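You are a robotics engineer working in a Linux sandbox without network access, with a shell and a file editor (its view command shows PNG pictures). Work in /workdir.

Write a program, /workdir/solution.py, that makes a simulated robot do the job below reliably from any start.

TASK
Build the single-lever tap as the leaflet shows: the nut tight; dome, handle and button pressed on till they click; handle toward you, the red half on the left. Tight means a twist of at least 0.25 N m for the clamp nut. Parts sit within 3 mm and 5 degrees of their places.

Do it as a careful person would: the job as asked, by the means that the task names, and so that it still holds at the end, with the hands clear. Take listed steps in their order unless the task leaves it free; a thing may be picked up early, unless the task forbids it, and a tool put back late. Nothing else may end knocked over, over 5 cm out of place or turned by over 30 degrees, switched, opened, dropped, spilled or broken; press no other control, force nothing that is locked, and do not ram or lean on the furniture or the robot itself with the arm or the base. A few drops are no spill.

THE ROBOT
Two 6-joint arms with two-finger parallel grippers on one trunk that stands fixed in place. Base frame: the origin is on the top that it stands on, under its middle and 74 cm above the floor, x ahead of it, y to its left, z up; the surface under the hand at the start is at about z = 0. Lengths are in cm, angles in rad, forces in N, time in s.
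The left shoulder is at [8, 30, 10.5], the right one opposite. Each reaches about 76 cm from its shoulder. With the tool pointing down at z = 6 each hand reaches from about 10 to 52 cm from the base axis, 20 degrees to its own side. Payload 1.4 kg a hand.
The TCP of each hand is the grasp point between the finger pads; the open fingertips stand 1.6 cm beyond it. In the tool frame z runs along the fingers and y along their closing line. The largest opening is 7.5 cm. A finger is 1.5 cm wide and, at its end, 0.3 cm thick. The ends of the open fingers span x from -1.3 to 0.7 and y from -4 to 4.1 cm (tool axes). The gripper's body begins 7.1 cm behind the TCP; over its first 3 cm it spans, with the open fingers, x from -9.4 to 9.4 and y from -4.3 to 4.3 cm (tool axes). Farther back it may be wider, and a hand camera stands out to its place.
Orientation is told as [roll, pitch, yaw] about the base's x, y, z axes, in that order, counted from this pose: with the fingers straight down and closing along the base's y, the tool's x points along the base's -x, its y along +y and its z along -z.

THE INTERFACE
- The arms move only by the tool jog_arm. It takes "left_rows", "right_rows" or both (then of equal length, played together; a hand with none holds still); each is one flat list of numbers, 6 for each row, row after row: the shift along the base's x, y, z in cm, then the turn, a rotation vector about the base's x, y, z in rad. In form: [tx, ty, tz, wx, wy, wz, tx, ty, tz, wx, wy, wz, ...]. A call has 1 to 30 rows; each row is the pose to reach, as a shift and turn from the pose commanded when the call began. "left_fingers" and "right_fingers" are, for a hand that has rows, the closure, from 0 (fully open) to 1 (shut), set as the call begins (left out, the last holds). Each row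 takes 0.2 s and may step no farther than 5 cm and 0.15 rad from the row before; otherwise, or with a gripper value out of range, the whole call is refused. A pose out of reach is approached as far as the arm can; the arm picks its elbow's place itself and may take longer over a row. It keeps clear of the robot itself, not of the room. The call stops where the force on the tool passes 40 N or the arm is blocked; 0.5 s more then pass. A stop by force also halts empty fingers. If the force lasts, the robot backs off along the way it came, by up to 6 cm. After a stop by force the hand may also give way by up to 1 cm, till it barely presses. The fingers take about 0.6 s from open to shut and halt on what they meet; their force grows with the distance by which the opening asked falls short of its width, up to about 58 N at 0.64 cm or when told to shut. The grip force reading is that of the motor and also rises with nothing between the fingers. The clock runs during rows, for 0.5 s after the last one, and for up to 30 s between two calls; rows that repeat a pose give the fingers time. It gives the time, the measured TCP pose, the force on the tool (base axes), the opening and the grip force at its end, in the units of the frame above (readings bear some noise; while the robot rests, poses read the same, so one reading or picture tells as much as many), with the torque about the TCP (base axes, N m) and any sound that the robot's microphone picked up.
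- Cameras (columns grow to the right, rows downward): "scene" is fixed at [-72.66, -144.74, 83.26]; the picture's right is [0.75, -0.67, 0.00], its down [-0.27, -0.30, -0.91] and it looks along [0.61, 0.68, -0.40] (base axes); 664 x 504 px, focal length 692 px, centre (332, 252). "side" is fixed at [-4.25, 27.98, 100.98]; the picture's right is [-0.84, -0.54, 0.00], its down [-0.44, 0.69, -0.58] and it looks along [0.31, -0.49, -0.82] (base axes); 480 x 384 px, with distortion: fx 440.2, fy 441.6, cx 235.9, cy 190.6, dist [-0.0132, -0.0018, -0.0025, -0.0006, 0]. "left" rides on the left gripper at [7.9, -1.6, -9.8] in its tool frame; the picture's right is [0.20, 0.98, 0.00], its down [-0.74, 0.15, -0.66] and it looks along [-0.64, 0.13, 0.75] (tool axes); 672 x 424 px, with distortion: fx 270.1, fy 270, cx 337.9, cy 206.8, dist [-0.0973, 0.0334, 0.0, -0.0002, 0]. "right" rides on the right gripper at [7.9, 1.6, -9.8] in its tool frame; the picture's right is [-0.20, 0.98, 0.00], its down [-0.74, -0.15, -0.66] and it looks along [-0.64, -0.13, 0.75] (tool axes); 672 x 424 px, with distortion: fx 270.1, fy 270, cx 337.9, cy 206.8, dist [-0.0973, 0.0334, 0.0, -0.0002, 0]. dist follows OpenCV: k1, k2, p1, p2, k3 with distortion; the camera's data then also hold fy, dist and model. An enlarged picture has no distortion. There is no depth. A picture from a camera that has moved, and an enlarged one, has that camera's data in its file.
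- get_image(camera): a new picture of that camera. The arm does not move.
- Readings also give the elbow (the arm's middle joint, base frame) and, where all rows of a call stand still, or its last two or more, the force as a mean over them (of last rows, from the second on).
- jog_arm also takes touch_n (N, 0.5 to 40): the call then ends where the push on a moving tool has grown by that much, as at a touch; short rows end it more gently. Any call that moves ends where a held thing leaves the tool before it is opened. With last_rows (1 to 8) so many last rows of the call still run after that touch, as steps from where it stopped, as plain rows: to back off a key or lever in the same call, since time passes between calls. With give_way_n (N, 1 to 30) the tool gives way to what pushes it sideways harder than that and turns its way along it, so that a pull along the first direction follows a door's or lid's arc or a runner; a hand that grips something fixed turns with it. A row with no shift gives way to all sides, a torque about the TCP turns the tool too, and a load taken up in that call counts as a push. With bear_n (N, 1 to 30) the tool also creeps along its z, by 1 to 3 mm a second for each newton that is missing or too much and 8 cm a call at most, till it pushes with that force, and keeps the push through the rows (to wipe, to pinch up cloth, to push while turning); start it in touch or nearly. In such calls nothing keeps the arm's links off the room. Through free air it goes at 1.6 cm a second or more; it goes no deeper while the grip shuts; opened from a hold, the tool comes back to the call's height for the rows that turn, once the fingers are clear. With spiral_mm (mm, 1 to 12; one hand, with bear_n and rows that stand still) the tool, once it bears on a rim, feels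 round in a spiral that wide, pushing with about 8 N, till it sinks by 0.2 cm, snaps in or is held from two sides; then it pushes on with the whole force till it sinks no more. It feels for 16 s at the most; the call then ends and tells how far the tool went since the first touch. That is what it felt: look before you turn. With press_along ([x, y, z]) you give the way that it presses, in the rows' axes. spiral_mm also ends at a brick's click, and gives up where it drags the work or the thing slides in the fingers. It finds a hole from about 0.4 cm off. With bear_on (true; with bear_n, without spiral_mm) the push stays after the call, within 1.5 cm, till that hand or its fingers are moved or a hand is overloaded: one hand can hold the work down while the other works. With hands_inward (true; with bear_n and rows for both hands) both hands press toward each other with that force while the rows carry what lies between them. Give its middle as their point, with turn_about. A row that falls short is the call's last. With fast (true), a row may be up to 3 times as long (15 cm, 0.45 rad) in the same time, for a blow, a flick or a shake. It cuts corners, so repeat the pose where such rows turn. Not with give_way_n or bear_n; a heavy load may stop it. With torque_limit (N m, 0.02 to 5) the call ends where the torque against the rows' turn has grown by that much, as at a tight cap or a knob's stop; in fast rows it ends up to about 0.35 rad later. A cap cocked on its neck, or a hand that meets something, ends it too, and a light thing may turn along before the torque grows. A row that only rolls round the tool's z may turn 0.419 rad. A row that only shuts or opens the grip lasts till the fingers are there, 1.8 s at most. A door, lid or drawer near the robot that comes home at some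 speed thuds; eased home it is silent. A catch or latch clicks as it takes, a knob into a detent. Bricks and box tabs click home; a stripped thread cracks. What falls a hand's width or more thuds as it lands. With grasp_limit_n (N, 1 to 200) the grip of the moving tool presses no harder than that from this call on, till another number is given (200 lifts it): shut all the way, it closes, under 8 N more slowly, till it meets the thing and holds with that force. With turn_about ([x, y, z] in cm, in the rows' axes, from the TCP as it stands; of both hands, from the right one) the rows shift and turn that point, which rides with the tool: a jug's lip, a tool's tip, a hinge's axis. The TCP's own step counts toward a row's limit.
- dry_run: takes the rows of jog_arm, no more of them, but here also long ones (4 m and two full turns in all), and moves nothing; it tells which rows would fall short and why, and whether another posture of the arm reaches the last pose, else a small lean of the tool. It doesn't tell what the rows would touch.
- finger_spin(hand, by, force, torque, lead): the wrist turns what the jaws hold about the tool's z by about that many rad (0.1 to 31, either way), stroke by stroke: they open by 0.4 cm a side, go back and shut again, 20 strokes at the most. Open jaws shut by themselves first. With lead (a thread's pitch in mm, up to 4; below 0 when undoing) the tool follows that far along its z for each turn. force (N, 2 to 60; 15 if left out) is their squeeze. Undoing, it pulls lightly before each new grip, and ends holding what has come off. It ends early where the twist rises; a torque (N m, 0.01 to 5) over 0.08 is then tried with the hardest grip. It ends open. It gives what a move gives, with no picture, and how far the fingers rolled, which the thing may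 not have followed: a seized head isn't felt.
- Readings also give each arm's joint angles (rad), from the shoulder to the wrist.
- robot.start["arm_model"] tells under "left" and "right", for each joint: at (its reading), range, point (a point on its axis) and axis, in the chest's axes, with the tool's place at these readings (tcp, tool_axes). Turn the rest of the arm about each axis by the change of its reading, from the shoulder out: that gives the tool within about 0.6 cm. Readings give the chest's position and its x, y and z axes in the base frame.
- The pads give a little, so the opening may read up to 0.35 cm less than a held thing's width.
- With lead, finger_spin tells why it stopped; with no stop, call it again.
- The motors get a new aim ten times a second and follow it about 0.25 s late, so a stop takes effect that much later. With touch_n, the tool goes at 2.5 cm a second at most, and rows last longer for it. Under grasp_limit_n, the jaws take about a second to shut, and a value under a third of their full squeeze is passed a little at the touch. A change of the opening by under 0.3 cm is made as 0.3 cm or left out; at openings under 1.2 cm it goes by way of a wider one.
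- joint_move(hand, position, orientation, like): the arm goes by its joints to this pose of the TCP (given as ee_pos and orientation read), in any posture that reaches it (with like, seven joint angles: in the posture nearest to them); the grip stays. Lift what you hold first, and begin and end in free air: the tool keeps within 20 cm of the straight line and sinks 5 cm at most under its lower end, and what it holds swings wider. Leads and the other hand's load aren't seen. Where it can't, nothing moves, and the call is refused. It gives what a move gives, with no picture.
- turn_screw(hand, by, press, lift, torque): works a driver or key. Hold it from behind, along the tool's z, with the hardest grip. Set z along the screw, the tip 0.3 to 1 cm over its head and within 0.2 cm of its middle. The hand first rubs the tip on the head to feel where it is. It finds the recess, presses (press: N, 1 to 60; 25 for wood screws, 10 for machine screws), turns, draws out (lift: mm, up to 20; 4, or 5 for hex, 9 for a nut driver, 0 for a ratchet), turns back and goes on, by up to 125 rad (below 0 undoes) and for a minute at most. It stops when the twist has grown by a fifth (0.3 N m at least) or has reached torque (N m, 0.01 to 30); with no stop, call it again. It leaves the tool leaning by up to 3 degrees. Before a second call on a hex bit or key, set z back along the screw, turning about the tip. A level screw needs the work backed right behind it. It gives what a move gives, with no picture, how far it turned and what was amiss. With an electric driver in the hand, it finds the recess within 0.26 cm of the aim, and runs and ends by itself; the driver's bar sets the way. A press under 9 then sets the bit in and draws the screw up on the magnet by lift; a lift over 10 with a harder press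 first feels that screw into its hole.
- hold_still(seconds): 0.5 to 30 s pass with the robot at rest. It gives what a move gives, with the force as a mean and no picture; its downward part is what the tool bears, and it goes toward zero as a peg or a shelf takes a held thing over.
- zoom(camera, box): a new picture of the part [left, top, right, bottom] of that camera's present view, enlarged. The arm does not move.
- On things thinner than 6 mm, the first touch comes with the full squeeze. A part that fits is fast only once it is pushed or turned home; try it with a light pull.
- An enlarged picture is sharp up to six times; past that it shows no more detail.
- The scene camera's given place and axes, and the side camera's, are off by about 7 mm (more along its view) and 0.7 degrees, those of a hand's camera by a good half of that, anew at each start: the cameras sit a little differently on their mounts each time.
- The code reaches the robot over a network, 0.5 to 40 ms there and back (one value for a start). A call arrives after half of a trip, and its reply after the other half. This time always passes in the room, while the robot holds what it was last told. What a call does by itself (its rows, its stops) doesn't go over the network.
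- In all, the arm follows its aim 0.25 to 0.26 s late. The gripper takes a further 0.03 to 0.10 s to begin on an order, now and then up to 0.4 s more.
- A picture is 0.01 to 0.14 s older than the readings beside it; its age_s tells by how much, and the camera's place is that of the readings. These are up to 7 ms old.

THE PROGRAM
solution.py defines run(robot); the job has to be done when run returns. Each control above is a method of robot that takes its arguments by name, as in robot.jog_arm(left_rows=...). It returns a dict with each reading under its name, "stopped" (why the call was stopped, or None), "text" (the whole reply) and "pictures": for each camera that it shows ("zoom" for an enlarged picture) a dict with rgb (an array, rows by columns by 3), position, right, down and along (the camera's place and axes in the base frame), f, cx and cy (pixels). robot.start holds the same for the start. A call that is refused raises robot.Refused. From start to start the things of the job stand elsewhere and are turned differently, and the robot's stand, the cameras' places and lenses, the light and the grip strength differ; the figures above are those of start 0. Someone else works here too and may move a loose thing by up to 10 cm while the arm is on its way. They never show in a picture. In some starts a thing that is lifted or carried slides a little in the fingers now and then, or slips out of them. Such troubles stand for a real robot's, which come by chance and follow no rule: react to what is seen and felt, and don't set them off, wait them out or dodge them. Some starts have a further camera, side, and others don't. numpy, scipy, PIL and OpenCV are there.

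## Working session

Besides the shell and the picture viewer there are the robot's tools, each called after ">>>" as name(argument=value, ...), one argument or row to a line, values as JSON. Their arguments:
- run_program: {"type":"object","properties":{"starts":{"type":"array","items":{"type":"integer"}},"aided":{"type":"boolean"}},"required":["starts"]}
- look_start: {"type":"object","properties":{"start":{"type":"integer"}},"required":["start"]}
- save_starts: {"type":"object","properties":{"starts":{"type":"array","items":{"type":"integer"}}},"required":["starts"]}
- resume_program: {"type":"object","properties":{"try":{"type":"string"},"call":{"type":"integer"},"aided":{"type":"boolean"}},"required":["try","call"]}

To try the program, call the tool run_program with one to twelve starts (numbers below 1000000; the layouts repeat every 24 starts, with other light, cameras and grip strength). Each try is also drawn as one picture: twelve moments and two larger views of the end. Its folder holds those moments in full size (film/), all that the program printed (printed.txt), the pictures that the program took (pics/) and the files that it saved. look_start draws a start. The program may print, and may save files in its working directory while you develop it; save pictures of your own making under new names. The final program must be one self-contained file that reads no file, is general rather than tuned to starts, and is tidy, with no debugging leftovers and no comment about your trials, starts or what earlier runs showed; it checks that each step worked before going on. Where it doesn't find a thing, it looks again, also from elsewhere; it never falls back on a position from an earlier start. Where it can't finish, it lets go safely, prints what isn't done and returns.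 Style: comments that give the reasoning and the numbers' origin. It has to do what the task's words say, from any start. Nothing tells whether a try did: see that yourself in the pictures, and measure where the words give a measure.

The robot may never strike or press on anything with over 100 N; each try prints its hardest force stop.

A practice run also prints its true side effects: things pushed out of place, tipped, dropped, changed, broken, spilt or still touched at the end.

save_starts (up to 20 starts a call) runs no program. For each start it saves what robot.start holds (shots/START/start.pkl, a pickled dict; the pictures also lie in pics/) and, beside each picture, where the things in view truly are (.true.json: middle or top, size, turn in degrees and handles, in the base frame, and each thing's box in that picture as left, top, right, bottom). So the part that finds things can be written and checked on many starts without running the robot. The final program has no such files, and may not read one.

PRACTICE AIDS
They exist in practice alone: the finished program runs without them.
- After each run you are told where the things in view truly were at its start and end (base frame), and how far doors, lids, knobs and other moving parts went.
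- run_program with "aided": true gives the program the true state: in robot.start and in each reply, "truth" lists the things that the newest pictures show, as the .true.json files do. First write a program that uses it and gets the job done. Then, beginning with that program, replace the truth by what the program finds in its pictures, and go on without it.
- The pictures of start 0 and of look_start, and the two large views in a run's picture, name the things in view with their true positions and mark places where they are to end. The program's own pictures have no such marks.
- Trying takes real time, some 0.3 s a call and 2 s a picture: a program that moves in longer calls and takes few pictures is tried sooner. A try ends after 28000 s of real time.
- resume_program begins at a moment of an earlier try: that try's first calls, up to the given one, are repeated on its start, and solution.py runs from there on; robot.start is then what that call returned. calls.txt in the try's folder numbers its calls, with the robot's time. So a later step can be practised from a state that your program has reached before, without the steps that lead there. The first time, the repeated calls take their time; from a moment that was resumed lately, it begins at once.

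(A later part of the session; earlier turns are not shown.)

```bash
cd /workdir; wc -l src/*.py; cat runs/037_start52/out.txt | head -120
```

```text
   169 src/a_geom.py
   122 src/b_mesh.py
   109 src/c_parts.py
   257 src/d_vision.py
   132 src/e_space.py
   277 src/f_arm.py
   240 src/g_cell.py
   314 src/h_plan.py
   283 src/i_find.py
   266 src/j_survey.py
   255 src/k_handle.py
   159 src/l_fit.py
   148 src/m_steps.py
    40 src/z_run.py
  2771 total
[3 5s]    offers tap ['0.82/0.78 off 0']
[4 5s]    fit tap score 0.90 n 622 surprise 0 [ 0.13 -0.09  0.39 -0.45 -0.81 -0.06] col 0.79 share 1.00 EX q 0.89 range 37 off 0.0 yaw 0 o1
[4 5s]    offers ribbed board ['0.69/0.66 off 0']
[5 5s]    fit ribbed board score 0.77 n 455 surprise 1 [ 0.12  0.13 -0.16 -0.18  0.15 -0.  ] col 0.67 share 1.00 EX q 0.82 range 48 off 0.2 yaw -179 o2
[5 5s]    offers spout ['0.64/0.69 off 1']
[6 5s]    fit spout score 0.69 n 236 surprise 1 [-0.35  0.38 -0.41 -0.52 -0.13 -0.14] col 0.72 share 0.97 EX q 0.71 range 32 off 0.7 yaw -1 o3
[6 5s]    offers glide ring ['0.80/0.91 off 0', '0.81/0.85 off 0']
[7 5s]    fit glide ring score 0.90 n 690 surprise 0 [-0.14 -0.17 -0.02 -0.01  0.01 -0.05] col 0.91 share 1.00 EX q 0.90 range 44 off 0.3 yaw 121 o4
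[8 5s]    fit glide ring score 0.94 n 685 surprise 0 [-0.13 -0.2  -0.05 -0.08 -0.02 -0.33] col 0.86 share 1.00 EX q 0.94 range 51 off 0.3 yaw 121 o5
[8 5s]    offers cartridge ['0.71/0.75 off 0']
[9 5s]    fit cartridge score 0.93 n 309 surprise 8 [-0.01 -0.02  0.02 -0.02 -0.01 23.91] col 0.64 share 0.92 EX q 0.80 range 46 off 0.2 yaw -5 o6
[9 5s]    offers handle ['0.79/0.79 off 1', '0.49/0.64 off 12']
[10 5s]    fit handle score 0.91 n 200 surprise 0 [-0.17  0.01 -0.01  0.01  0.03  0.29] col 0.83 share 0.86 EX q 0.91 range 45 off 0.4 yaw -0 o7
[11 5s]    fit handle score 1.00 n 10 surprise 12 [-5.22 -2.39 -0.01 -0.    0.04 -1.92] col 0.28 share 0.06 EX q -0.05 range 48 off 5.9 yaw -74 o8
[11 5s]    offers button ['0.78/0.82 off 0']
[12 5s]    fit button score 0.95 n 498 surprise 7 [-0.05  0.02  0.02 -0.08 -0.02 22.58] col 0.79 share 1.00 EX q 0.91 range 38 off 0.2 yaw 0 o9
[12 5s] SCAN left [ 0.01 -0.45  1.8   1.45  1.57 -0.  ] missing ['base ring', 'nut', 'dome', 'peg board'] o10
[13 5s] SCAN right [ 0.01 -0.45  1.8   1.45  1.57  0.  ] missing ['base ring', 'nut', 'dome', 'peg board'] o11
[13 5s] SURVEY ['base ring', 'glide ring']
[15 13s]    offers peg board ['0.90/0.86 off 0', '0.45/0.78 off 1']
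[16 13s]    fit peg board score 0.84 n 285 surprise 0 [ 0.09  0.13  0.09 -0.03 -0.19  0.1 ] col 0.86 share 1.00 EX q 0.84 range 53 off 0.3 yaw -0 o12
[17 13s]    fit peg board score 0.55 n 279 surprise 3 [ 1.99 -1.41  0.07 -0.12 -0.17  4.21] col 0.79 share 1.00 EX q 0.53 range 53 off 0.9 yaw -5 o13
[17 13s]    offers base ring ['0.52/0.77 off 42']
[18 13s]    fit base ring score 0.44 n 746 surprise 3 [ 0.27 -0.26 -0.2   0.34  0.12  1.64] col 0.77 share 1.00 EX q 0.42 range 42 off 41.8 yaw 138 o14
[18 13s]    offers nut ['0.87/0.88 off 0']
[19 13s]    fit nut score 0.78 n 661 surprise 8 [ 0.18 -0.09 -0.26  0.48  0.01  3.7 ] col 0.88 share 1.00 EX q 0.75 range 29 off 0.1 yaw -105 o15
[19 13s]    offers dome ['0.79/0.84 off 1']
[20 13s]    fit dome score 0.74 n 329 surprise 0 [ 0.18 -0.1  -0.03 -0.01  0.01  0.47] col 0.79 share 1.00 EX q 0.80 range 39 off 0.4 yaw -21 o16
[20 13s] SCAN left [ 0.6  -0.29  1.89  1.48  1.57  0.  ] missing ['base ring'] o17
[22 17s] SCAN left [ 0.   -0.29  1.89  1.49  1.57 -0.  ] missing ['base ring'] o18
[24 20s] SCAN left [-0.3  -0.29  1.89  1.49  1.57 -0.  ] missing ['base ring'] o19
[26 25s] SCAN right [ 1.5  -0.29  1.88  1.49  1.57  0.  ] missing ['base ring'] o20
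[28 28s] SCAN left [-0.9  -0.29  1.89  1.49  1.57 -0.  ] missing ['base ring'] o21
[30 30s] SCAN right [ 1.2  -0.44  1.8   1.46  1.57 -0.  ] missing ['base ring'] o22
[32 33s] SCAN left [-0.6  -0.43  1.79  1.47  1.57  0.  ] missing ['base ring'] o23
[34 39s] SCAN left [ 1.8  -0.29  1.89  1.48  1.57  0.  ] missing ['base ring'] o24
[36 46s] SCAN left [-1.2  -0.29  1.89  1.48  1.57 -0.  ] missing ['base ring'] o25
[38 50s] SCAN right [ 2.4  -0.29  1.89  1.48  1.57 -0.  ] missing ['base ring'] o26
[40 52s] SCAN left [-1.79 -0.28  1.89  1.49  1.57  0.  ] missing ['base ring'] o27
[42 56s] SCAN left [-0.3  -0.43  1.79  1.46  1.57  0.  ] missing ['base ring'] o28
[42 56s] CHECKPOINT p1 call 42
[42 56s] CAL [36.26 19.4   2.35] [-0.12 -0.05  0.22  1.25  0.32 -1.91] [ 0.01  0.14  0.29  4.85 -0.95 -0.13]
[42 56s] ===== advance base ring
[42 56s] SURVEY ['base ring']
[44 60s] SCAN left [ 0.29 -0.29  1.89  1.48  1.57 -0.  ] missing ['base ring'] o29
[46 63s] SCAN left [ 0.6  -0.29  1.89  1.49  1.57  0.  ] missing ['base ring'] o30
[48 67s] SCAN left [-0.3  -0.29  1.89  1.49  1.57  0.  ] missing ['base ring'] o31
[50 71s] SCAN right [ 1.5  -0.29  1.89  1.48  1.56 -0.01] missing ['base ring'] o32
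[52 74s] SCAN left [-0.6  -0.44  1.8   1.46  1.57 -0.  ] missing ['base ring'] o33
[54 77s] SCAN left [-1.19 -0.29  1.89  1.48  1.57  0.01] missing ['base ring'] o34
[56 80s] SCAN right [ 1.2  -0.44  1.8   1.46  1.57  0.  ] missing ['base ring'] o35
[58 87s]    offers base ring ['0.61/0.59 off 50']
[59 87s]    fit base ring score 0.49 n 349 surprise 0 [-0.1   0.21 -0.02 -0.09  0.15  1.87] col 0.59 share 0.63 EX q 0.35 range 51 off 50.6 yaw 166 o36
[59 87s] SCAN left [ 1.79 -0.29  1.88  1.49  1.57 -0.  ] missing ['base ring'] o37
[61 90s] SCAN left [ 2.4  -0.29  1.89  1.49  1.57  0.  ] missing ['base ring'] o38
[63 97s] SCAN left [-0.3  -0.44  1.79  1.46  1.57  0.  ] missing ['base ring'] o39
[65 100s] SCAN left [-0.9  -0.29  1.89  1.48  1.57 -0.  ] missing ['base ring'] o40
[67 104s] SCAN left [-1.79 -0.28  1.88  1.49  1.57  0.  ] missing ['base ring'] o41
[67 104s] SETBACK the base ring isn't to be found
[67 104s] SURVEY ['base ring']
[69 108s] SCAN left [ 0.3  -0.28  1.89  1.49  1.57  0.  ] missing ['base ring'] o42
[71 112s] SCAN left [ 0.59 -0.28  1.89  1.49  1.57 -0.  ] missing ['base ring'] o43
[73 116s] SCAN left [-0.3  -0.28  1.88  1.49  1.57  0.  ] missing ['base ring'] o44
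[75 118s] SCAN right [ 1.21 -0.44  1.79  1.46  1.58  0.  ] missing ['base ring'] o45
[77 121s] SCAN left [-0.59 -0.44  1.79  1.47  1.58  0.  ] missing ['base ring'] o46
[79 124s]    offers base ring ['0.45/0.79 off 67']
[80 124s]    fit base ring score 0.22 n 428 surprise 0 [ 0.04  0.05  0.08 -0.08  0.04 -0.15] col 0.75 share 0.94 EX q 0.21 range 23 off 67.0 yaw -161 o47
[80 124s] SCAN right [ 1.5  -0.29  1.89  1.48  1.56  0.  ] missing ['base ring'] o48
[82 127s] SCAN left [-1.19 -0.29  1.89  1.48  1.57  0.  ] missing ['base ring'] o49
[84 134s]    offers base ring ['0.69/0.59 off 49']
[85 134s]    fit base ring score 0.44 n 346 surprise 0 [ 0.24 -0.64 -0.03 -0.05  0.13  0.07] col 0.56 share 0.70 EX q 0.35 range 51 off 49.9 yaw 158 o50
[85 134s] SCAN left [ 1.8  -0.29  1.89  1.49  1.57 -0.  ] missing ['base ring'] o51
[87 138s] SCAN left [ 2.39 -0.29  1.89  1.48  1.57 -0.  ] missing ['base ring'] o52
[89 142s] SCAN right [ 2.4  -0.29  1.89  1.48  1.57 -0.  ] missing ['base ring'] o53
[92 149s] SCAN left [-0.89 -0.45  1.79  1.47  1.57  0.01] missing ['base ring'] o54
[94 152s] SCAN left [-1.5  -0.29  1.89  1.48  1.57 -0.  ] missing ['base ring'] o55
[94 152s] SETBACK the base ring isn't to be found
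[94 152s] SURVEY ['base ring']
[96 157s] SCAN left [ 0.3  -0.29  1.89  1.49  1.57  0.  ] missing ['base ring'] o56
[98 160s] SCAN left [ 0.59 -0.29  1.89  1.49  1.57 -0.01] missing ['base ring'] o57
[100 164s] SCAN left [-0.29 -0.29  1.89  1.49  1.57  0.  ] missing ['base ring'] o58
[102 168s] SCAN right [ 1.5  -0.29  1.89  1.49  1.57 -0.  ] missing ['base ring'] o59
[104 171s] SCAN left [-0.61 -0.43  1.79  1.47  1.57 -0.  ] missing ['base ring'] o60
[106 174s] SCAN left [-1.2  -0.3   1.89  1.48  1.57  0.  ] missing ['base ring'] o61
[108 176s] SCAN right [ 1.21 -0.43  1.79  1.47  1.58  0.  ] missing ['base ring'] o62
[110 184s]    offers base ring ['0.62/0.59 off 50']
[111 184s]    fit base ring score 0.51 n 347 surprise 1 [ 0.88 -1.49  0.04 -0.1   0.06  0.12] col 0.55 share 0.64 EX q 0.35 range 51 off 50.9 yaw -167 o63
[111 184s] SCAN left [ 1.79 -0.29  1.89  1.49  1.57 -0.  ] missing ['base ring'] o64
[113 187s] SCAN left [ 2.4  -0.29  1.89  1.49  1.57 -0.  ] missing ['base ring'] o65
[115 194s] SCAN left [-0.29 -0.44  1.79  1.46  1.58  0.01] missing ['base ring'] o66
[117 197s] SCAN left [-0.9  -0.3   1.89  1.49  1.57  0.  ] missing ['base ring'] o67
[119 201s] SCAN left [-2.1  -0.29  1.89  1.48  1.57 -0.  ] missing ['base ring'] o68
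[119 201s] SETBACK the base ring isn't to be found
[119 201s] SURVEY ['base ring']
[121 207s] SCAN left [ 0.6  -0.28  1.89  1.49  1.57  0.  ] missing ['base ring'] o69
[123 210s] SCAN left [ 0.01 -0.28  1.89  1.49  1.57  0.  ] missing ['base ring'] o70
[125 213s] SCAN right [ 1.2  -0.44  1.79  1.47  1.58  0.  ] missing ['base ring'] o71
[127 216s] SCAN left [-0.6  -0.43  1.79  1.47  1.57  0.  ] missing ['base ring'] o72
[129 219s] SCAN left [-0.89 -0.29  1.89  1.48  1.57  0.  ] missing ['base ring'] o73
[131 222s] SCAN right [ 1.5  -0.29  1.89  1.48  1.57 -0.  ] missing ['base ring'] o74
[133 225s] SCAN left [-0.31 -0.44  1.79  1.47  1.57 -0.  ] missing ['base ring'] o75
[135 231s]    offers base ring ['0.63/0.59 off 50']
[136 231s]    fit base ring score 0.56 n 315 surprise 0 [-0.25  0.24 -0.01 -0.08  0.13  2.07] col 0.54 share 0.56 EX q 0.35 range 51 off 51.2 yaw 168 o76
[136 231s] SCAN left [ 1.79 -0.29  1.88  1.48  1.57 -0.01] missing ['base ring'] o77
[138 235s] SCAN right [ 2.4  -0.29  1.89  1.48  1.57 -0.  ] missing ['base ring'] o78
[140 242s] SCAN left [-1.49 -0.29  1.89  1.49  1.57  0.01] missing ['base ring'] o79
[142 245s] SCAN left [-2.09 -0.29  1.89  1.49  1.57  0.01] missing ['base ring'] o80
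[144 248s] SCAN left [-0.9  -0.44  1.79  1.47  1.57  0.  ] missing ['base ring'] o81
[144 248s] SETBACK the base ring isn't to be found
[144 248s] SURVEY ['base ring']
[146 252s] SCAN left [ 0.3  -0.29  1.89  1.48  1.57  0.  ] missing ['base ring'] o82
[148 255s] SCAN left [ 0.6  -0.29  1.89  1.49  1.57  0.  ] missing ['base ring'] o83
[150 259s]    offers base ring ['0.43/0.69 off 24']
[151 259s]    fit base ring score 0.47 n 395 surprise 6 [-2.5   2.4  -0.01 -0.03  0.04  4.14] col 0.35 share 0.77 EX q -0.01 range 43 off 19.1 yaw 177 o84
[151 259s] SCAN left [-0.3  -0.29  1.89  1.49  1.57  0.  ] missing ['base ring'] o85
[153 264s] SCAN right [ 1.5  -0.29  1.9   1.48  1.56 -0.  ] missing ['base ring'] o86
[155 266s] SCAN left [-0.6  -0.43  1.79  1.47  1.57  0.  ] missing ['base ring'] o87
[157 270s] SCAN left [-1.19 -0.29  1.89  1.48  1.57  0.01] missing ['base ring'] o88
[159 272s] SCAN right [ 1.2  -0.43  1.79  1.47  1.57 -0.  ] missing ['base ring'] o89
[161 279s]    offers base ring ['0.64/0.59 off 50']
```

```bash
cd /workdir; cat src/j_survey.py
```

```text
# ------------------------------------------------------------- looking around
# Large things first: once they are explained, their pieces can't pass for small ones.
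STAGES = [("tap",), ("peg board", "ribbed board"), ("spout",), ("glide ring",),
          ("base ring", "nut", "dome", "handle", "cartridge", "button")]


def freedom_of(kind, shift=1.5):
    """How far a thing may be from its guessed rest; the spout may lie on other things."""
    if kind == "spout":
        return spread((shift, shift, 0.6), 0.08, 0.12)
    return spread((shift, shift, 0.03), 0.004, 0.15)


def rated(sight, kind, fit, share=0.75):
    """Gives a fit its quality: mainly from its edges, less for wrong colours or if less than `share` of it shows."""
    # Wood before wood and chrome that mirrors the table leave some edges faint even in a right fit.
    edges = fit.score / {"ribbed board": 0.85, "dome": 0.92, "spout": 0.92}.get(kind, 1) * min(fit.count / 40, 1)
    fit.kind, fit.colour = kind, sight.agreement(kind, fit.T)
    colours = ramp(fit.colour, 0.35, 0.5) * (0.8 + 0.2 * ramp(fit.colour, 0.5, 0.8))
    fit.quality = edges * min(fit.share / share, 1) * colours - 0.004 * fit.surprise
    if norm(fit.T[:3, 3] - sight.view.eye) > 65:
        # From so far a tube or a rib is a few pixels, and a nearer look may overrule this one.
        fit.quality = min(fit.quality, Thing.SURE - 0.03)
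    return fit


def variants(kind, T, freedom):
    """Poses near T from which a fit would not get to each other by itself."""
    if kind == "tap":
        return [T @ flat_pose(0, 0, 0, a) for a in np.arange(12) * math.pi / 12]
    if kind == "spout":
        # The tube is striped by what it mirrors, so its turn is tried in steps of 0.5 cm at the nose.
        slopes = np.arange(-2, 3) * 0.05 if freedom[3, 3] > 0.05 ** 2 else [0]
        return [nudged(T, np.r_[0, 0, 0, slope * unit(np.cross(UP, T[:3, 0])) + turn * UP])
                for slope in slopes for turn in np.arange(-4, 5) * 0.03]
    return [T]


def offers(cell, arm, sight, kind, rests):
    """The two best fits of a kind in a whole picture, or three where two are to be found."""
    fits = [rated(sight, kind, refine([sight.view], shape_of(kind, 24), T, cell.doubt(arm, T, freedom_of(kind)),
                                      (10, 7, 5, 3, 2)))
            for rest in range(rests) for T in sight.candidates(kind, rest, 3)]
    fits = [fit for fit in fits if fit.quality * ramp(fit.colour, 0.1, 0.7) > (0.3 if kind == "tap" else 0.42)]
    return sorted(fits, key=lambda fit: -fit.quality * fit.colour)[:2 + (kind == "glide ring")]


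def colour_match(view, maps, shape, T):
    """The sum of the evidence (-1 to 1) at the shown points of a shape's painted faces, and their number."""
    P, face = shape.surface_points(shape.radius / 22)
    A = inv(view.T) @ T
    C, material = apply(A, P), shape.material[face]
    shown = shape.facing(inv(A)[:3, 3])[face] & np.isin(material, (BRASS, WOOD, BLUE, RED, YELLOW))
    shown &= view.inside(view.pixels(C))
    shown[shown] = ~view.hidden(C[shown], [(shape, A), *view.blockers])
    u, v = np.round(view.pixels(C[shown])).astype(int).T
    # The cartridge's rib is small and all that tells its turn, so it counts threefold.
    return sum((2 * maps[m][v, u] - 1)[material[shown] == m].sum() * (3 if m == YELLOW else 1)
               for m in set(material[shown])), len(u)


def examine(cell, arm, kind, T, others, freedom):
    """Fits a thing in an enlarged picture. Colours tell how the cartridge and the button are turned.

    The cartridge's stem is square, so with its rib hidden a `rival` turn may fit as well as the one at T.
    """
    shape = shape_of(kind)
    view = arm.look(apply(T, shape.middle), shape.radius + 1.5)
    view.blockers += [(other, inv(view.T) @ B) for other, B in others]
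    doubt = cell.doubt(arm, T, freedom)
    fit = search(view, shape, variants(kind, T, freedom), doubt, keep=3)
    if fit.score < 0.55:
        # Seen at a slant, a thing that lies a little nearer or farther has another outline.
        away = unit((T[:3, 3] - view.eye) * (1, 1, 0))
        fit = fit.or_better(search(view, shape, [shifted(T, d * away) for d in (-2, -1, 1, 2)], doubt))
        T = T if kind == "spout" else fit.prior
    fits = [fit]
    if kind in ("cartridge", "button"):
        maps, turns = colour_maps(view), [flat_pose(0, 0, 0, a) for a in np.arange(36) * math.pi / 18]
        match = np.array([total - count for total, count in
                          (colour_match(view, maps, shape_of(kind, 24), fit.T @ turn) for turn in turns)])
        likely = [turns[k] for k in np.argsort(-match)[:16] if match[k] >= match.max() - 12]
        fits = [refine([view], shape, fit.T @ turn, cell.doubt(arm, T @ turn, freedom), (10, 7, 5, 3, 2),
                       prior=T @ turn) for turn in likely]
    fit = max(fits, key=lambda f: f.score - 0.08 * (norm(gap(f.T, T)[3:]) > 0.6))
    fit.rival = any(f.score > fit.score - 0.08 and norm(gap(f.T, fit.T)[3:]) > 0.6 for f in fits)
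    fit.view = view
    return fit


def blur(cell, arm, T):
    """By how many cm the arm's errors may misplace a thing at T beside the tap: twice their deviation."""
    return 2 * math.sqrt(cell.doubt(arm, T, 0, cell.tap_found).diagonal()[:3].max())


def read_leaflet(cell, arm, sight):
    """The leaflet stands behind the tap and faces whoever works here: that gives the tap's front.
    The wall is behind the leaflet, and the tap's board is clamped square to it."""
    leaflet, view, shape = cell.leaflet, sight.view, shape_of("leaflet", 24)
    if not leaflet.sure or blur(cell, arm, leaflet.T) < leaflet.blur - 0.3:
        planes = [cell.tap @ flat_pose(0, 0, 0, side + turn) @ pose(p=(-back, 0, 0))
                  for side in (0, math.pi)[:2 - leaflet.sure] for turn in np.arange(-4, 5) * 0.05
                  for back in np.arange(8, 44, 1.5)]
        match = match_print(view, planes)
        standing, freedom = at_rest("leaflet", match.T), freedom_of("leaflet", 3)
        fit = refine([view], shape, match.T, cell.doubt(arm, standing, freedom), (8, 6, 4, 3, 2), prior=standing)
        # The print alone matches by 0.5 to 0.9, anything else by less than 0.45 and without the edges.
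        if match.score + 0.2 * fit.score > 0.58 + 0.2 * leaflet.sure:
            leaflet.T = at_rest("leaflet", cell.learn(arm, view, fit, freedom) if fit.score > 0.7 else fit.T)
            leaflet.quality, leaflet.blur = 1.0, blur(cell, arm, leaflet.T) + 2 * (1 - fit.score)
            cell.calibration.x[-1] += math.pi * (cell.tap[:3, 0] @ leaflet.T[:3, 0] < 0)
            # Its stand is 19.3 cm deep; cable ducts stand out from the wall some 3 cm farther.
            rear = apply(inv(cell.tap) @ leaflet.T, [(-19.3, -21, 0), (-19.3, 21, 0)])[:, 0].min()
            cell.walls = [cuboid((rear - 100, -200, -10), (rear + 3, 200, 200), cell.tap)]
    if leaflet.sure:
        sight.explain(shape, leaflet.T)


def check_known(cell, arm, sight):
    """Explains the things that are where they were; one whose place is bare counts as lost."""
    view = sight.view
    if cell.tap_found:
        shape, others = cell.tap_shapes()
        fit = search(view, shape, [cell.tap], cell.doubt(arm, cell.tap, CLAMPED, True), others)
        total, count = colour_match(view, colour_maps(view), shape, fit.T)
        if fit.score > 0.6 and fit.count > 80 and fit.surprise < 30 and total > 0.3 * count > 25:
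            cell.learn(arm, view, fit, CLAMPED, True)
        for body in [(shape, cell.tap), *others]:
            sight.explain(*body)
        read_leaflet(cell, arm, sight)
    for thing in sorted(cell.loose(cell.leaflet), key=lambda t: -shape_of(t.kind, 24).radius):
        shape = shape_of(thing.kind, 24)
        middle = apply(inv(view.T) @ thing.T, shape.middle)
        if not thing.sure or not view.inside(view.pixels(middle), -view.f * shape.radius / max(middle[2], 5)):
            continue
        doubt = cell.doubt(arm, thing.T, freedom_of(thing.kind, max(thing.blur, 0.6)))
        # A corner is enough to tell how near a known board is to its neighbours.
        enough = 0.75 if thing.kind in PARTS else 0.15
        fit = rated(sight, thing.kind, search(view, shape, [thing.T], doubt, keep=1), enough)
        now = blur(cell, arm, thing.T)
        if fit.quality > 0.5:
            sight.explain(shape, fit.T)
            if fit.quality > Thing.SURE and now < thing.blur + 0.2 and norm(middle) < 25 + 4 * shape.radius:
                thing.T, thing.blur = at_rest(thing.kind, fit.T), now
        elif norm(middle) < 45 and now < 2 and sight.agreement(thing.kind, thing.T) < 0.3:
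            thing.quality = 0.0
        else:
            sight.explain(shape, thing.T)


def scan(cell, arm):
    """Takes a picture where the arm stands, and places all that it shows of the missing things."""
    sight = Sight(arm.look())
    check_known(cell, arm, sight)
    for stage in STAGES:
        missing = [thing for thing in cell.things if not thing.sure and thing.kind in stage]
        rests = {thing.kind: (UNLIKE if cell.disturbed else USUAL)[thing.kind] for thing in missing}
        if stage == ("tap",) and not cell.tap_found:
            rests = {"tap": 1}
        before, others = sight.view.T, sight.explained()
        fits = [rated(sight, kind, examine(cell, arm, kind, at_rest(kind, offer.T), others, freedom_of(kind)))
                for kind in rests for offer in offers(cell, arm, sight, kind, rests[kind])]
        for fit in sorted(fits, key=lambda fit: -fit.quality):
            T = sight.view.T @ inv(before) @ fit.T
            same = [t for t in cell.loose() if t.kind == fit.kind and norm(gap(t.T, T)[:3]) < 3.5]
            thing = min((t for t in same or missing if t in missing and t.kind == fit.kind),
                        key=lambda t: t.quality, default=None)
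            sure = fit.quality >= Thing.SURE
            if thing is None:
                wanted = fit.kind == "tap" and sure and not cell.tap_found
            else:
                wanted = sure or fit.quality > 0.5 and all(norm(T[:3, 3] - p) > 4 for p in thing.refuted)
            if not wanted or sight.agreement(fit.kind, T) < 0.8 * fit.colour:
                continue
            if sure and sight.view.T is before and stage in STAGES[:2]:
                T = cell.learn(arm, fit.view, fit, freedom_of(fit.kind))
                sight.view.T = fit.view.T
            if thing is None:
                cell.calibration.set_tap(arm, T)
                cell.tap_found = True
            else:
                missing.remove(thing)
                if fit.quality > thing.quality:
                    thing.T, thing.quality, thing.blur = at_rest(fit.kind, T), fit.quality, blur(cell, arm, T)
            sight.explain(shape_of(fit.kind, 24), T)
            if thing is None:
                read_leaflet(cell, arm, sight)
    return sight.view


def stance(arm, heading, out, height, lean):
    q = arm.kin.inverse(tool_pose((arm.kin.base[0] + out, arm.kin.base[1], height), 0, lean))[0]
    return np.r_[heading, q[1:]]


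def outlooks(cell, arm, centre):
    """Postures to look from. Till the wall is known the arm stays drawn in and turns only inward."""
    headings = np.arange(-2.1 if cell.walls else 0, 2.5, 0.3)
    qs = [stance(arm, h, *s) for h in headings for s in ((17, 21.5, 0.33), (16, 16.8, 0.05))]
    if cell.walls:
        bearing = math.atan2(*(centre[:2] - arm.kin.base)[::-1])
        for turn, back in itertools.product((-1.2, -0.6, 0, 0.6, 1.2), (0, 10, 20)):
            place = flat_pose(*centre[:2], 20, bearing + turn) @ pose(p=(-back, 0, 0))
            q, margin = arm.reach(tool_pose(place[:3, 3], bearing + turn, 0.1))
            qs += [q] * int(margin > 0.05)
    qs = np.array(qs)
    return qs[room(arm, qs, hand_balls(0), cell.space(arm)) > 2.5]


def shown_by(arm, q, spots, space):
    """How well the camera shows each spot from a posture, 0 to 1.

    The shut fingers hide a wedge, and what stands in the space hides what lies behind it.
    """
    camera = arm.true_pose(q) @ arm.mount
    C = apply(inv(camera), spots)
    x, y = (C[:, :2] / np.maximum(C[:, 2:], 1)).T
    shown = (np.abs(x) < 1.1) & (np.abs(y) < 0.66) & (np.abs(x) > 0.08 + 0.6 * (y + 0.05)) | (
        (np.abs(x) < 0.5) & (y > -0.66) & (y < -0.25))
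    sight_lines = spots[shown, None] + unit(camera[:3, 3] - spots[shown])[:, None] * np.arange(3, 19, 3)[:, None]
    shown[shown] = space.distance(sight_lines).min(1) > 1
    return shown * ramp(np.linalg.norm(C, axis=1), 85, 30)


def survey(cell, wanted, tries):
    """Looks from wherever most of the unseen table shows, till the wanted things are found."""
    spots = np.stack(np.meshgrid(np.arange(-18, 90, 4.0), np.arange(-90, 91, 4.0), [1.0]), -1).reshape(-1, 3)
    unseen, used = np.ones(len(spots)), []
    for count in range(tries):
        # What lies partly under something else never scores well, so the bar sinks as the search goes on.
        missing = [thing for thing in wanted if thing.quality < max(0.64 - 0.02 * max(count - 2, 0), 0.5)]
        if cell.tap_found and not missing:
            break
        gone = [thing.T[:3, 3] for thing in missing if thing.T is not None]
        # The parts lie round the tap; a moved or dropped one lies near where it was.
        centre, reach = (gone[0], 12) if gone else (cell.tap[:3, 3], 28) if cell.tap_found else ((35, 0, 0), 50)
        worth = unseen / (1 + (np.linalg.norm(spots - centre, axis=1) / (reach + 3 * count)) ** 4)
        worth *= Space(cell.walls).distance(spots) > 0 if cell.walls else 1
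        space = cell.space(but=missing[0] if gone else None)
        choices = [((worth * shown_by(arm, q, spots, space)).sum() / (1 + 0.2 * norm(q - arm.read_angles())), arm, q)
                   for arm in cell.arms if arm.held is None for q in outlooks(cell, arm, centre)
                   if not any(arm is a and norm(q - p) < 0.1 for a, p in used)]
        if not choices:
            break
        _, arm, q = max(choices, key=lambda choice: choice[0])
        used.append((arm, q))
        try:
            travel(arm, q, opening=0)
        except Setback:
            continue
        cell.disturbed |= count >= 8
        view = scan(cell, arm)
        C = apply(inv(view.T), spots)
        C[:, 2] = np.maximum(C[:, 2], 1)
        unseen *= 1 - 0.8 * shown_by(arm, q, spots, space) * ~view.hidden(C, view.blockers)


def wake_up(cell):
    """Draws both hands up and in without turning the arms, which is safe whatever stands about."""
    for arm in cell.arms:
        if arm.fit_mount(cell.robot.start["pictures"][arm.name]) < 0.6:
            arm.fit_mount(cell.call("get_image", camera=arm.name)["pictures"][arm.name])
        up = arm.kin.inverse(shifted(arm.read_pose(), (-1.5, 0, 4)))[0]
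        arm.run(path_through(arm, [arm.aim, up, tucked(arm, up[0])], 3.2)[0], opening=0)
    for arm in cell.arms:
        scan(cell, arm)
```

```bash
cd /workdir; cat src/i_find.py; cat tools/replay.py; cat tools/ov.py
```

```text
# -------------------------------------------------------------- finding things
# What things stand on; these two are never explained away.
TABLE, BOARD = PAPER + 1, PAPER + 2


def resting(kind, R):
    """The pose with the axes R that has its lowest point on the table."""
    return pose(R, -(shape_of(kind, 24).vertices @ R[2]).min() * UP)


def rests_of(kind):
    """How a kind may lie, apart from its turn about the upright: as it is laid out, and after a fall."""
    over, side = rot([math.pi, 0, 0]), rot([0, -math.pi / 2, 0])
    if kind == "spout":
        # It sits on its peg, stands on its hub and its nose, lies on either side, or on its back.
        lying = [pose(rot([s * math.pi / 2, 0, 0]) @ rot([0, 0, -0.1 * s]), (0, 0, 2.75)) for s in (1, -1)]
        return ([pose(p=(0, 0, 1.2)), pose(rot([0, 0.35, 0]), (0, 0, 0.94)), *lying],
                [resting(kind, over @ rot([0, 0.23, 0]))])
    if kind == "glide ring":
        return [pose(p=(0, 0, 1.6))], [np.eye(4)]
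    if kind == "handle":
        # The lever's end props it up, on its side or on its pin; there it may tip onto its rim.
        fallen = [rot([s * math.pi / 2, 0, 0]) @ rot([0, 0, -0.17 * s]) for s in (1, -1)]
        fallen += [over @ rot([roll, 0, 0]) @ rot([0, 0.095, 0]) for roll in (0, 0.27, -0.27)]
    else:
        fallen = [over] * (kind in LIDS) + [side @ rot([0, 0, k * math.pi / 4]) for k in (0, 2, 6, 4, 1, 3, 5, 7)]
    return [np.eye(4)], [resting(kind, R) for R in fallen if kind in PARTS]


# These have nearly the same outline when they are upside down.
LIDS = ("nut", "dome", "button")
RESTS = {kind: sum(rests_of(kind), []) for kind in SOLIDS}
USUAL = {kind: len(rests_of(kind)[0]) for kind in SOLIDS}
# How many of the rests look different from afar; a round part's roll shows only by the button's colours.
UNLIKE = {kind: len(RESTS[kind]) for kind in SOLIDS}
UNLIKE |= {"base ring": 2, "cartridge": 2, "nut": 3, "dome": 3, "button": 6}
# The rests in which a part may be put down on the bare table.
SET_DOWN = {kind: [np.eye(4)] for kind in PARTS} | {"spout": RESTS["spout"][1:4]}
ROUND = ("base ring", "glide ring", "nut", "dome")
# Things that look the same after half a turn.
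TWOFOLD = ("tap", "ribbed board")


def rest_of(kind, T):
    return int(np.argmin([norm((T - rest)[2] * (1, 1, 1, 0.2)) for rest in RESTS[kind]]))


def levelled(kind, T):
    """The pose without the height and tilt that a fit's errors gave it."""
    rest, middle = RESTS[kind][rest_of(kind, T)], shape_of(kind, 24).middle
    level = flat_pose(0, 0, 0, yaw_of(T @ inv(rest))) @ rest
    return shifted(level, (apply(T, middle) - apply(level, middle)) * (1, 1, 0))


def at_rest(kind, T):
    """The spout may lie on other things, so its height and tilt are kept."""
    return T if kind == "spout" else levelled(kind, T)


def ramp(x, none, full):
    return np.clip((x - none) / (full - none), 0, 1)


def colour_maps(view):
    """For each material how much each pixel looks like it, 0 to 1.

    The measures are log(red/green) and log(blue/green); the limits lie between the clusters that
    the materials form in them. The teal table serves as the reference for cast and brightness.
    """
    red, green, blue = np.log(view.smooth + 8).transpose(2, 0, 1)
    u, v = red - green, blue - green
    teal = (u < -0.2) & (np.abs(v - 0.04) < 0.15)
    cast, level = (np.median(v[teal]) - 0.04, np.median(green[teal])) if teal.sum() > 500 else (0, 4.7)
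    u, v, light = u + cast, v - cast, green - level
    yellow = -v - 1.7 * u
    maps = {TABLE: ramp(u, -0.07, -0.15) * ramp(np.abs(v - 0.04), 0.2, 0.12),
            BLUE: ramp(v, 0.18, 0.3), RED: ramp(u + np.minimum(v, 0), 0.15, 0.3),
            BRASS: ramp(yellow, 0.06, 0.18) * ramp(v, -0.12, -0.22),
            WOOD: ramp(v, -0.07, -0.15) * ramp(u, 0, 0.05) * ramp(yellow, 0.25, 0.12)}
    coloured = np.maximum.reduce([maps[m] for m in (BLUE, RED, BRASS, WOOD)])
    maps[CHROME] = (1 - maps[TABLE]) * (1 - 0.8 * coloured)
    maps[WHITE] = (1 - maps[TABLE]) * (1 - coloured) * ramp(light, 0.1, 0.45)
    maps[YELLOW], maps[BOARD] = np.maximum(maps[BRASS], maps[WOOD]), maps[WOOD]
    return maps


def silhouette(view, bodies, grow):
    """The pixels that (shape, pose in the camera's axes) bodies cover, and `grow` more round them."""
    mask = np.zeros(view.rgb.shape[:2], np.uint8)
    for shape, A in bodies:
        corners = apply(A, shape.vertices)[shape.quads]
        for quad in np.round(view.pixels(corners[corners[..., 2].min(1) > 0.5])).astype(np.int32):
            cv2.fillConvexPoly(mask, quad, 1)
    return cv2.dilate(mask, np.ones((2 * grow + 1,) * 2)) > 0


def spread_out(points, count):
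    """`count` of the points, each taken as far as may be from those before it."""
    chosen, far = [], np.full(len(points), np.inf)
    for _ in range(count):
        chosen.append(points[far.argmax()])
        far = np.minimum(far, np.linalg.norm(points - chosen[-1], axis=1))
    return np.array(chosen)


_templates = {}


def template(kind, rest):
    """Groups (material, points): the thing's own materials, then a band of the ground round it.

    A point of the surface lies within the outline from every side, so one template serves all
    views. Of chrome only the top counts, for its sides mirror the table. A point of the band has
    two heights: the thing may hide its foot or its top, but never both.
    """
    if (kind, rest) not in _templates:
        shape, T = shape_of(kind, 24), RESTS[kind][rest]
        P, face = shape.surface_points(math.sqrt(shape.areas.sum() / 3000))
        P, material, up = apply(T, P), shape.material[face], shape.normals[face] @ T[2, :3]
        shown = (up > np.where(np.isin(material, (CHROME, WOOD)), 0.5, -0.5)) & ~np.isin(material, (BLACK, YELLOW))
        tree = cKDTree(P[:, :2])
        # Of a board, only what is clear of the things that stand on it.
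        covered = np.array([P[column, 2].max() for column in tree.query_ball_point(P[:, :2], 0.35)]) > P[:, 2] + 0.3
        shown &= ~(covered & (material == WOOD))
        # A lever, a tube or a peg is a group of its own, so that it can't be missing unnoticed.
        key = 2 * material + (face >= shape.main_faces)
        keys = np.unique(key[shown])
        groups = [(k // 2, spread_out(P[shown & (key == k)], 40 // len(keys))[:, None]) for k in keys]
        band = 0.6 + 0.06 * shape.radius
        x, y = (np.arange(P[:, k].min() - 2 * band, P[:, k].max() + 2 * band, band / 3) for k in (0, 1))
        around = np.stack(np.meshgrid(x, y), -1).reshape(-1, 2)
        around = spread_out(around[np.abs(tree.query(around)[0] - band) < band / 4], 32)
        heights = [P[column, 2] for column in tree.query_ball_point(around, 2 * band)]
        pairs = np.array([[(*p, z.min()), (*p, z.max())] for p, z in zip(around, heights)])
        groups.append((BOARD if (kind, rest) == ("glide ring", 0) else TABLE, pairs))
        _templates[kind, rest] = groups
    return _templates[kind, rest]


def borne_out(groups, evidence_at):
    """For each group of a template how well the evidence bears it out, 0 to 1; what is hidden gives 0.5."""
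    means = np.array([sum(functools.reduce(np.maximum, [evidence_at(material, p) for p in pair]) for pair in points)
                      / len(points) for material, points in groups])
    return np.maximum(0.5 + 0.5 * means, 0)


class Sight:
    """What one picture says about the table's top: evidence for each material, from -1 to 1.

    Pixels that the robot hides, or that a known thing explains, say 0.
    """
    RANGE = 85.0

    def __init__(self, view):
        self.view, maps = view, colour_maps(view)
        free = ~silhouette(view, view.blockers, 3)
        self.evidence = {m: ((2 * p - 1) * free).astype(np.float32) for m, p in maps.items()}
        # Teal things in the room are small beside the table.
        teal = cv2.morphologyEx(((maps[TABLE] > 0.5) & free).astype(np.uint8), cv2.MORPH_OPEN, np.ones((5, 5)))
        _, labels, stats, _ = cv2.connectedComponentsWithStats(teal)
        areas = np.r_[0, stats[1:, cv2.CC_STAT_AREA]]
        v, u = np.nonzero((areas > max(0.1 * areas.max(), 500))[labels][::3, ::3])
        self.table_pixels = 3 * np.stack([u, v], 1).astype(np.int32)
        # Beyond the table's outline the walls look like chrome and the floor like wood.
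        over = np.zeros(free.shape, np.uint8)
        if len(u):
            cv2.fillConvexPoly(over, cv2.convexHull(self.table_pixels), 1)
        for m in (CHROME, WHITE, WOOD, RED):
            self.evidence[m] = np.where(over, self.evidence[m], np.minimum(self.evidence[m], 0))

    def table_points(self):
        P = self.view.on_level(self.table_pixels, 0)
        return P[np.linalg.norm(P - self.view.eye, axis=1) < self.RANGE, :2]

    def explain(self, shape, T):
        """Takes a found thing out of the evidence for its own materials."""
        body, own = (shape, inv(self.view.T) @ T), set(shape.material)
        mask, pale = silhouette(self.view, [body], 2), {CHROME, WHITE}
        for m, evidence in self.evidence.items():
            if m in (TABLE, BOARD):
                evidence[mask] = np.maximum(evidence[mask], 0.3)
            elif m in own or PAPER in own or m in pale and own & pale:
                evidence[mask] = np.minimum(evidence[mask], 0)
        self.view.blockers.append(body)

    def explained(self):
        return [(shape, self.view.T @ A) for shape, A in self.view.blockers[2:]]

    def agreement(self, kind, T):
        rest = rest_of(kind, T)
        T = T @ inv(RESTS[kind][rest])

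        def evidence_at(material, point):
            uv = self.view.project(apply(T, point))
            return self.evidence[material][round(uv[1]), round(uv[0])] if self.view.inside(uv, 0) else 0.0
        shares = borne_out(template(kind, rest), evidence_at)
        return math.sqrt(shares.mean() * shares.min())

    def candidates(self, kind, rest, count):
        """The likeliest poses of a kind on the table."""
        view, shape, points = self.view, shape_of(kind, 24), self.table_points()
        if len(points) < 50:
            return []
        step = 0.3 if shape.radius < 2 else 0.5 if shape.radius < 8 else 0.7
        hull = cv2.convexHull(points.astype(np.float32))[:, 0]
        lo, hi = hull.min(0) - 4, hull.max(0) + 4
        nx, ny = ((hi - lo) / step).astype(int)
        pad = int(2.2 * shape.radius / step) + 8
        allowed = cv2.fillConvexPoly(np.zeros((ny, nx), np.uint8), np.round((hull - lo) / step).astype(np.int32), 1)
        allowed = cv2.dilate(allowed, np.ones((int(8 / step),) * 2))
        K = np.array([[view.f, 0, view.centre[0]], [0, view.f, view.centre[1]], [0, 0, 1]])
        A, levels = inv(view.T), {}

        def from_above(material, cell):
            """For each place on the grid the evidence at a point that lies `cell` steps off it."""
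            i, j, h = cell
            if (material, h) not in levels:
                H = K @ np.c_[A[:3, :2] * step, apply(A, np.append(lo - pad * step, h * step))]
                levels[material, h] = cv2.warpPerspective(self.evidence[material], H, (nx + 2 * pad, ny + 2 * pad),
                                                          flags=cv2.INTER_LINEAR | cv2.WARP_INVERSE_MAP)
            return levels[material, h][pad + j:pad + j + ny, pad + i:pad + i + nx]

        turns = 1 if kind in ROUND and abs(RESTS[kind][rest][2, 2]) > 0.5 else 12 if shape.radius < 5 else 48
        yaws = np.arange(turns // (1 + (kind in TWOFOLD))) * 2 * math.pi / turns
        groups = template(kind, rest)
        votes = allowed * np.array([
            borne_out([(m, np.round(points @ rot([0, 0, yaw]).T / step).astype(int).tolist()) for m, points in groups],
                      from_above).prod(0) for yaw in yaws]) ** (1 / len(groups))
        found, apart = [], int(max(2.5, 0.25 * shape.radius) / step)
        for _ in range(count):
            k, j, i = np.unravel_index(votes.argmax(), votes.shape)
            if votes[k, j, i] < 0.55:
                break
            found.append(flat_pose(*(lo + step * np.array([i, j])), 0, yaws[k]) @ RESTS[kind][rest])
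            votes[:, max(j - apart, 0):j + apart + 1, max(i - apart, 0):i + apart + 1] = 0
        return found


# Where the leaflet's title and twelve drawings darken the paper, in squares of 1.5 cm.
PRINT = np.array([[".+#".index(c) for c in row] for row in """
    .+###############+..........
    .++++++++++++++++...........
    ....+.......++.....++....++.
    ....##....++....++.....++...
    ...+##+...##...++#+...+##...
    .######.+###+..+###+..+##+..
    ..+###++++#+++++##+++.+#++..
    .......++++++++++++++...+...
    .......+.....+.....+#.....+.
    ..........+.................
    ...++.....+.....##.....##...
    ...##.....++....+#.....##...
    ...++....+++....+#.....#+...
    .......+.....+..+....++++...
    .......+.....+...#....+##+..
    ...+............+#....####..
    ..........+.....+#+...+##+..
    ...++..........#####........
    ..++#+...+++....+##+........
    """.split()], np.float32)


def match_print(view, planes):
    """Lays a picture onto leaning planes, and slides the leaflet's print over each; gives the best Fit.

    The print may slide 30 cm sideways, and 4.5 cm up or down to make up for the camera's error of pitch.
    """
    (rows, columns), up, sideways = PRINT.shape, 3, 20
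    i, j = np.mgrid[-up:rows + up, -sideways:columns + sideways]
    grid = apply(SHEET, np.stack([0 * i, 1.5 * j - 20.25, 28.95 - 1.5 * i], -1))
    uv = np.concatenate([view.project(apply(T, grid)) for T in planes]).astype(np.float32)
    # Brass, wood and grey all are darkest in blue.
    ink = -np.log(cv2.GaussianBlur(view.smooth[..., 2], (0, 0), 2) + 8)
    free = (~silhouette(view, view.blockers, 5)).astype(np.float32)
    ink, free = (cv2.remap(layer, uv, None, cv2.INTER_NEAREST) for layer in (ink - ink.mean(), free))
    # A normalised correlation over the squares that show.
    n, p, pp, k, kp, kk = (cv2.matchTemplate(free * ink ** a, PRINT ** b, cv2.TM_CCORR)
                           for a, b in ((0, 0), (0, 1), (0, 2), (1, 0), (1, 1), (2, 0)))
    match = (n * kp - k * p) / np.sqrt(np.maximum((n * pp - p * p) * (n * kk - k * k), 1))
    match *= np.sqrt(np.clip(n / (0.4 * PRINT.size), 0, 1)) * (np.arange(len(n)) % len(i) <= 2 * up)[:, None]
    row, column = np.unravel_index(match.argmax(), match.shape)
    slid = SHEET[:3, :3] @ (0, 1.5 * (column - sideways), 1.5 * (up - row % len(i)))
    return Fit(planes[row // len(i)] @ pose(p=slid), float(match.max()))
"""views of a run with the calibration of a checkpoint"""
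import sys; sys.path.insert(0,'/workdir/tools')
from bundle import *
def nominal(arm):
    s=arm.side
    axes = np.array([[0.203 * s, 0.979, 0], [-0.738, 0.153 * s, -0.657], [-0.643, 0.133 * s, 0.754]])
    return pose(Rotation.from_matrix(axes.T).as_matrix(), (7.9, -1.63 * s, -9.77))
def stage(cell,arm,whole,pic,opening=7.5):
    """sets the readings from the whole picture `whole` (same posture) and makes arm.look give `pic`"""
    T=View(load_pic(whole)).T@inv(nominal(arm)); r=dict(cell.readings)
    r[arm.name+'_ee_pos']=T[:3,3]; r[arm.name+'_orientation']=Rotation.from_matrix(T[:3,:3]@TOOL_DOWN.T).as_euler('xyz'); r[arm.name+'_opening']=opening
    cell.readings=r; p=load_pic(pic)
    cell.call=lambda name,**k: dict(pictures={'zoom':p,arm.name:p},text='')
import sys,glob; sys.path.insert(0,'/workdir/tools')
from mont import mont
run=sys.argv[1]; fs=[]
for a in sys.argv[4:]:
    s,o=a.split(':'); fs+=glob.glob(f'/workdir/runs/{run}_start{s}/o{int(o):03d}_*.jpg')
mont(fs,'/tmp/m.png',int(sys.argv[2]),float(sys.argv[3]))
```

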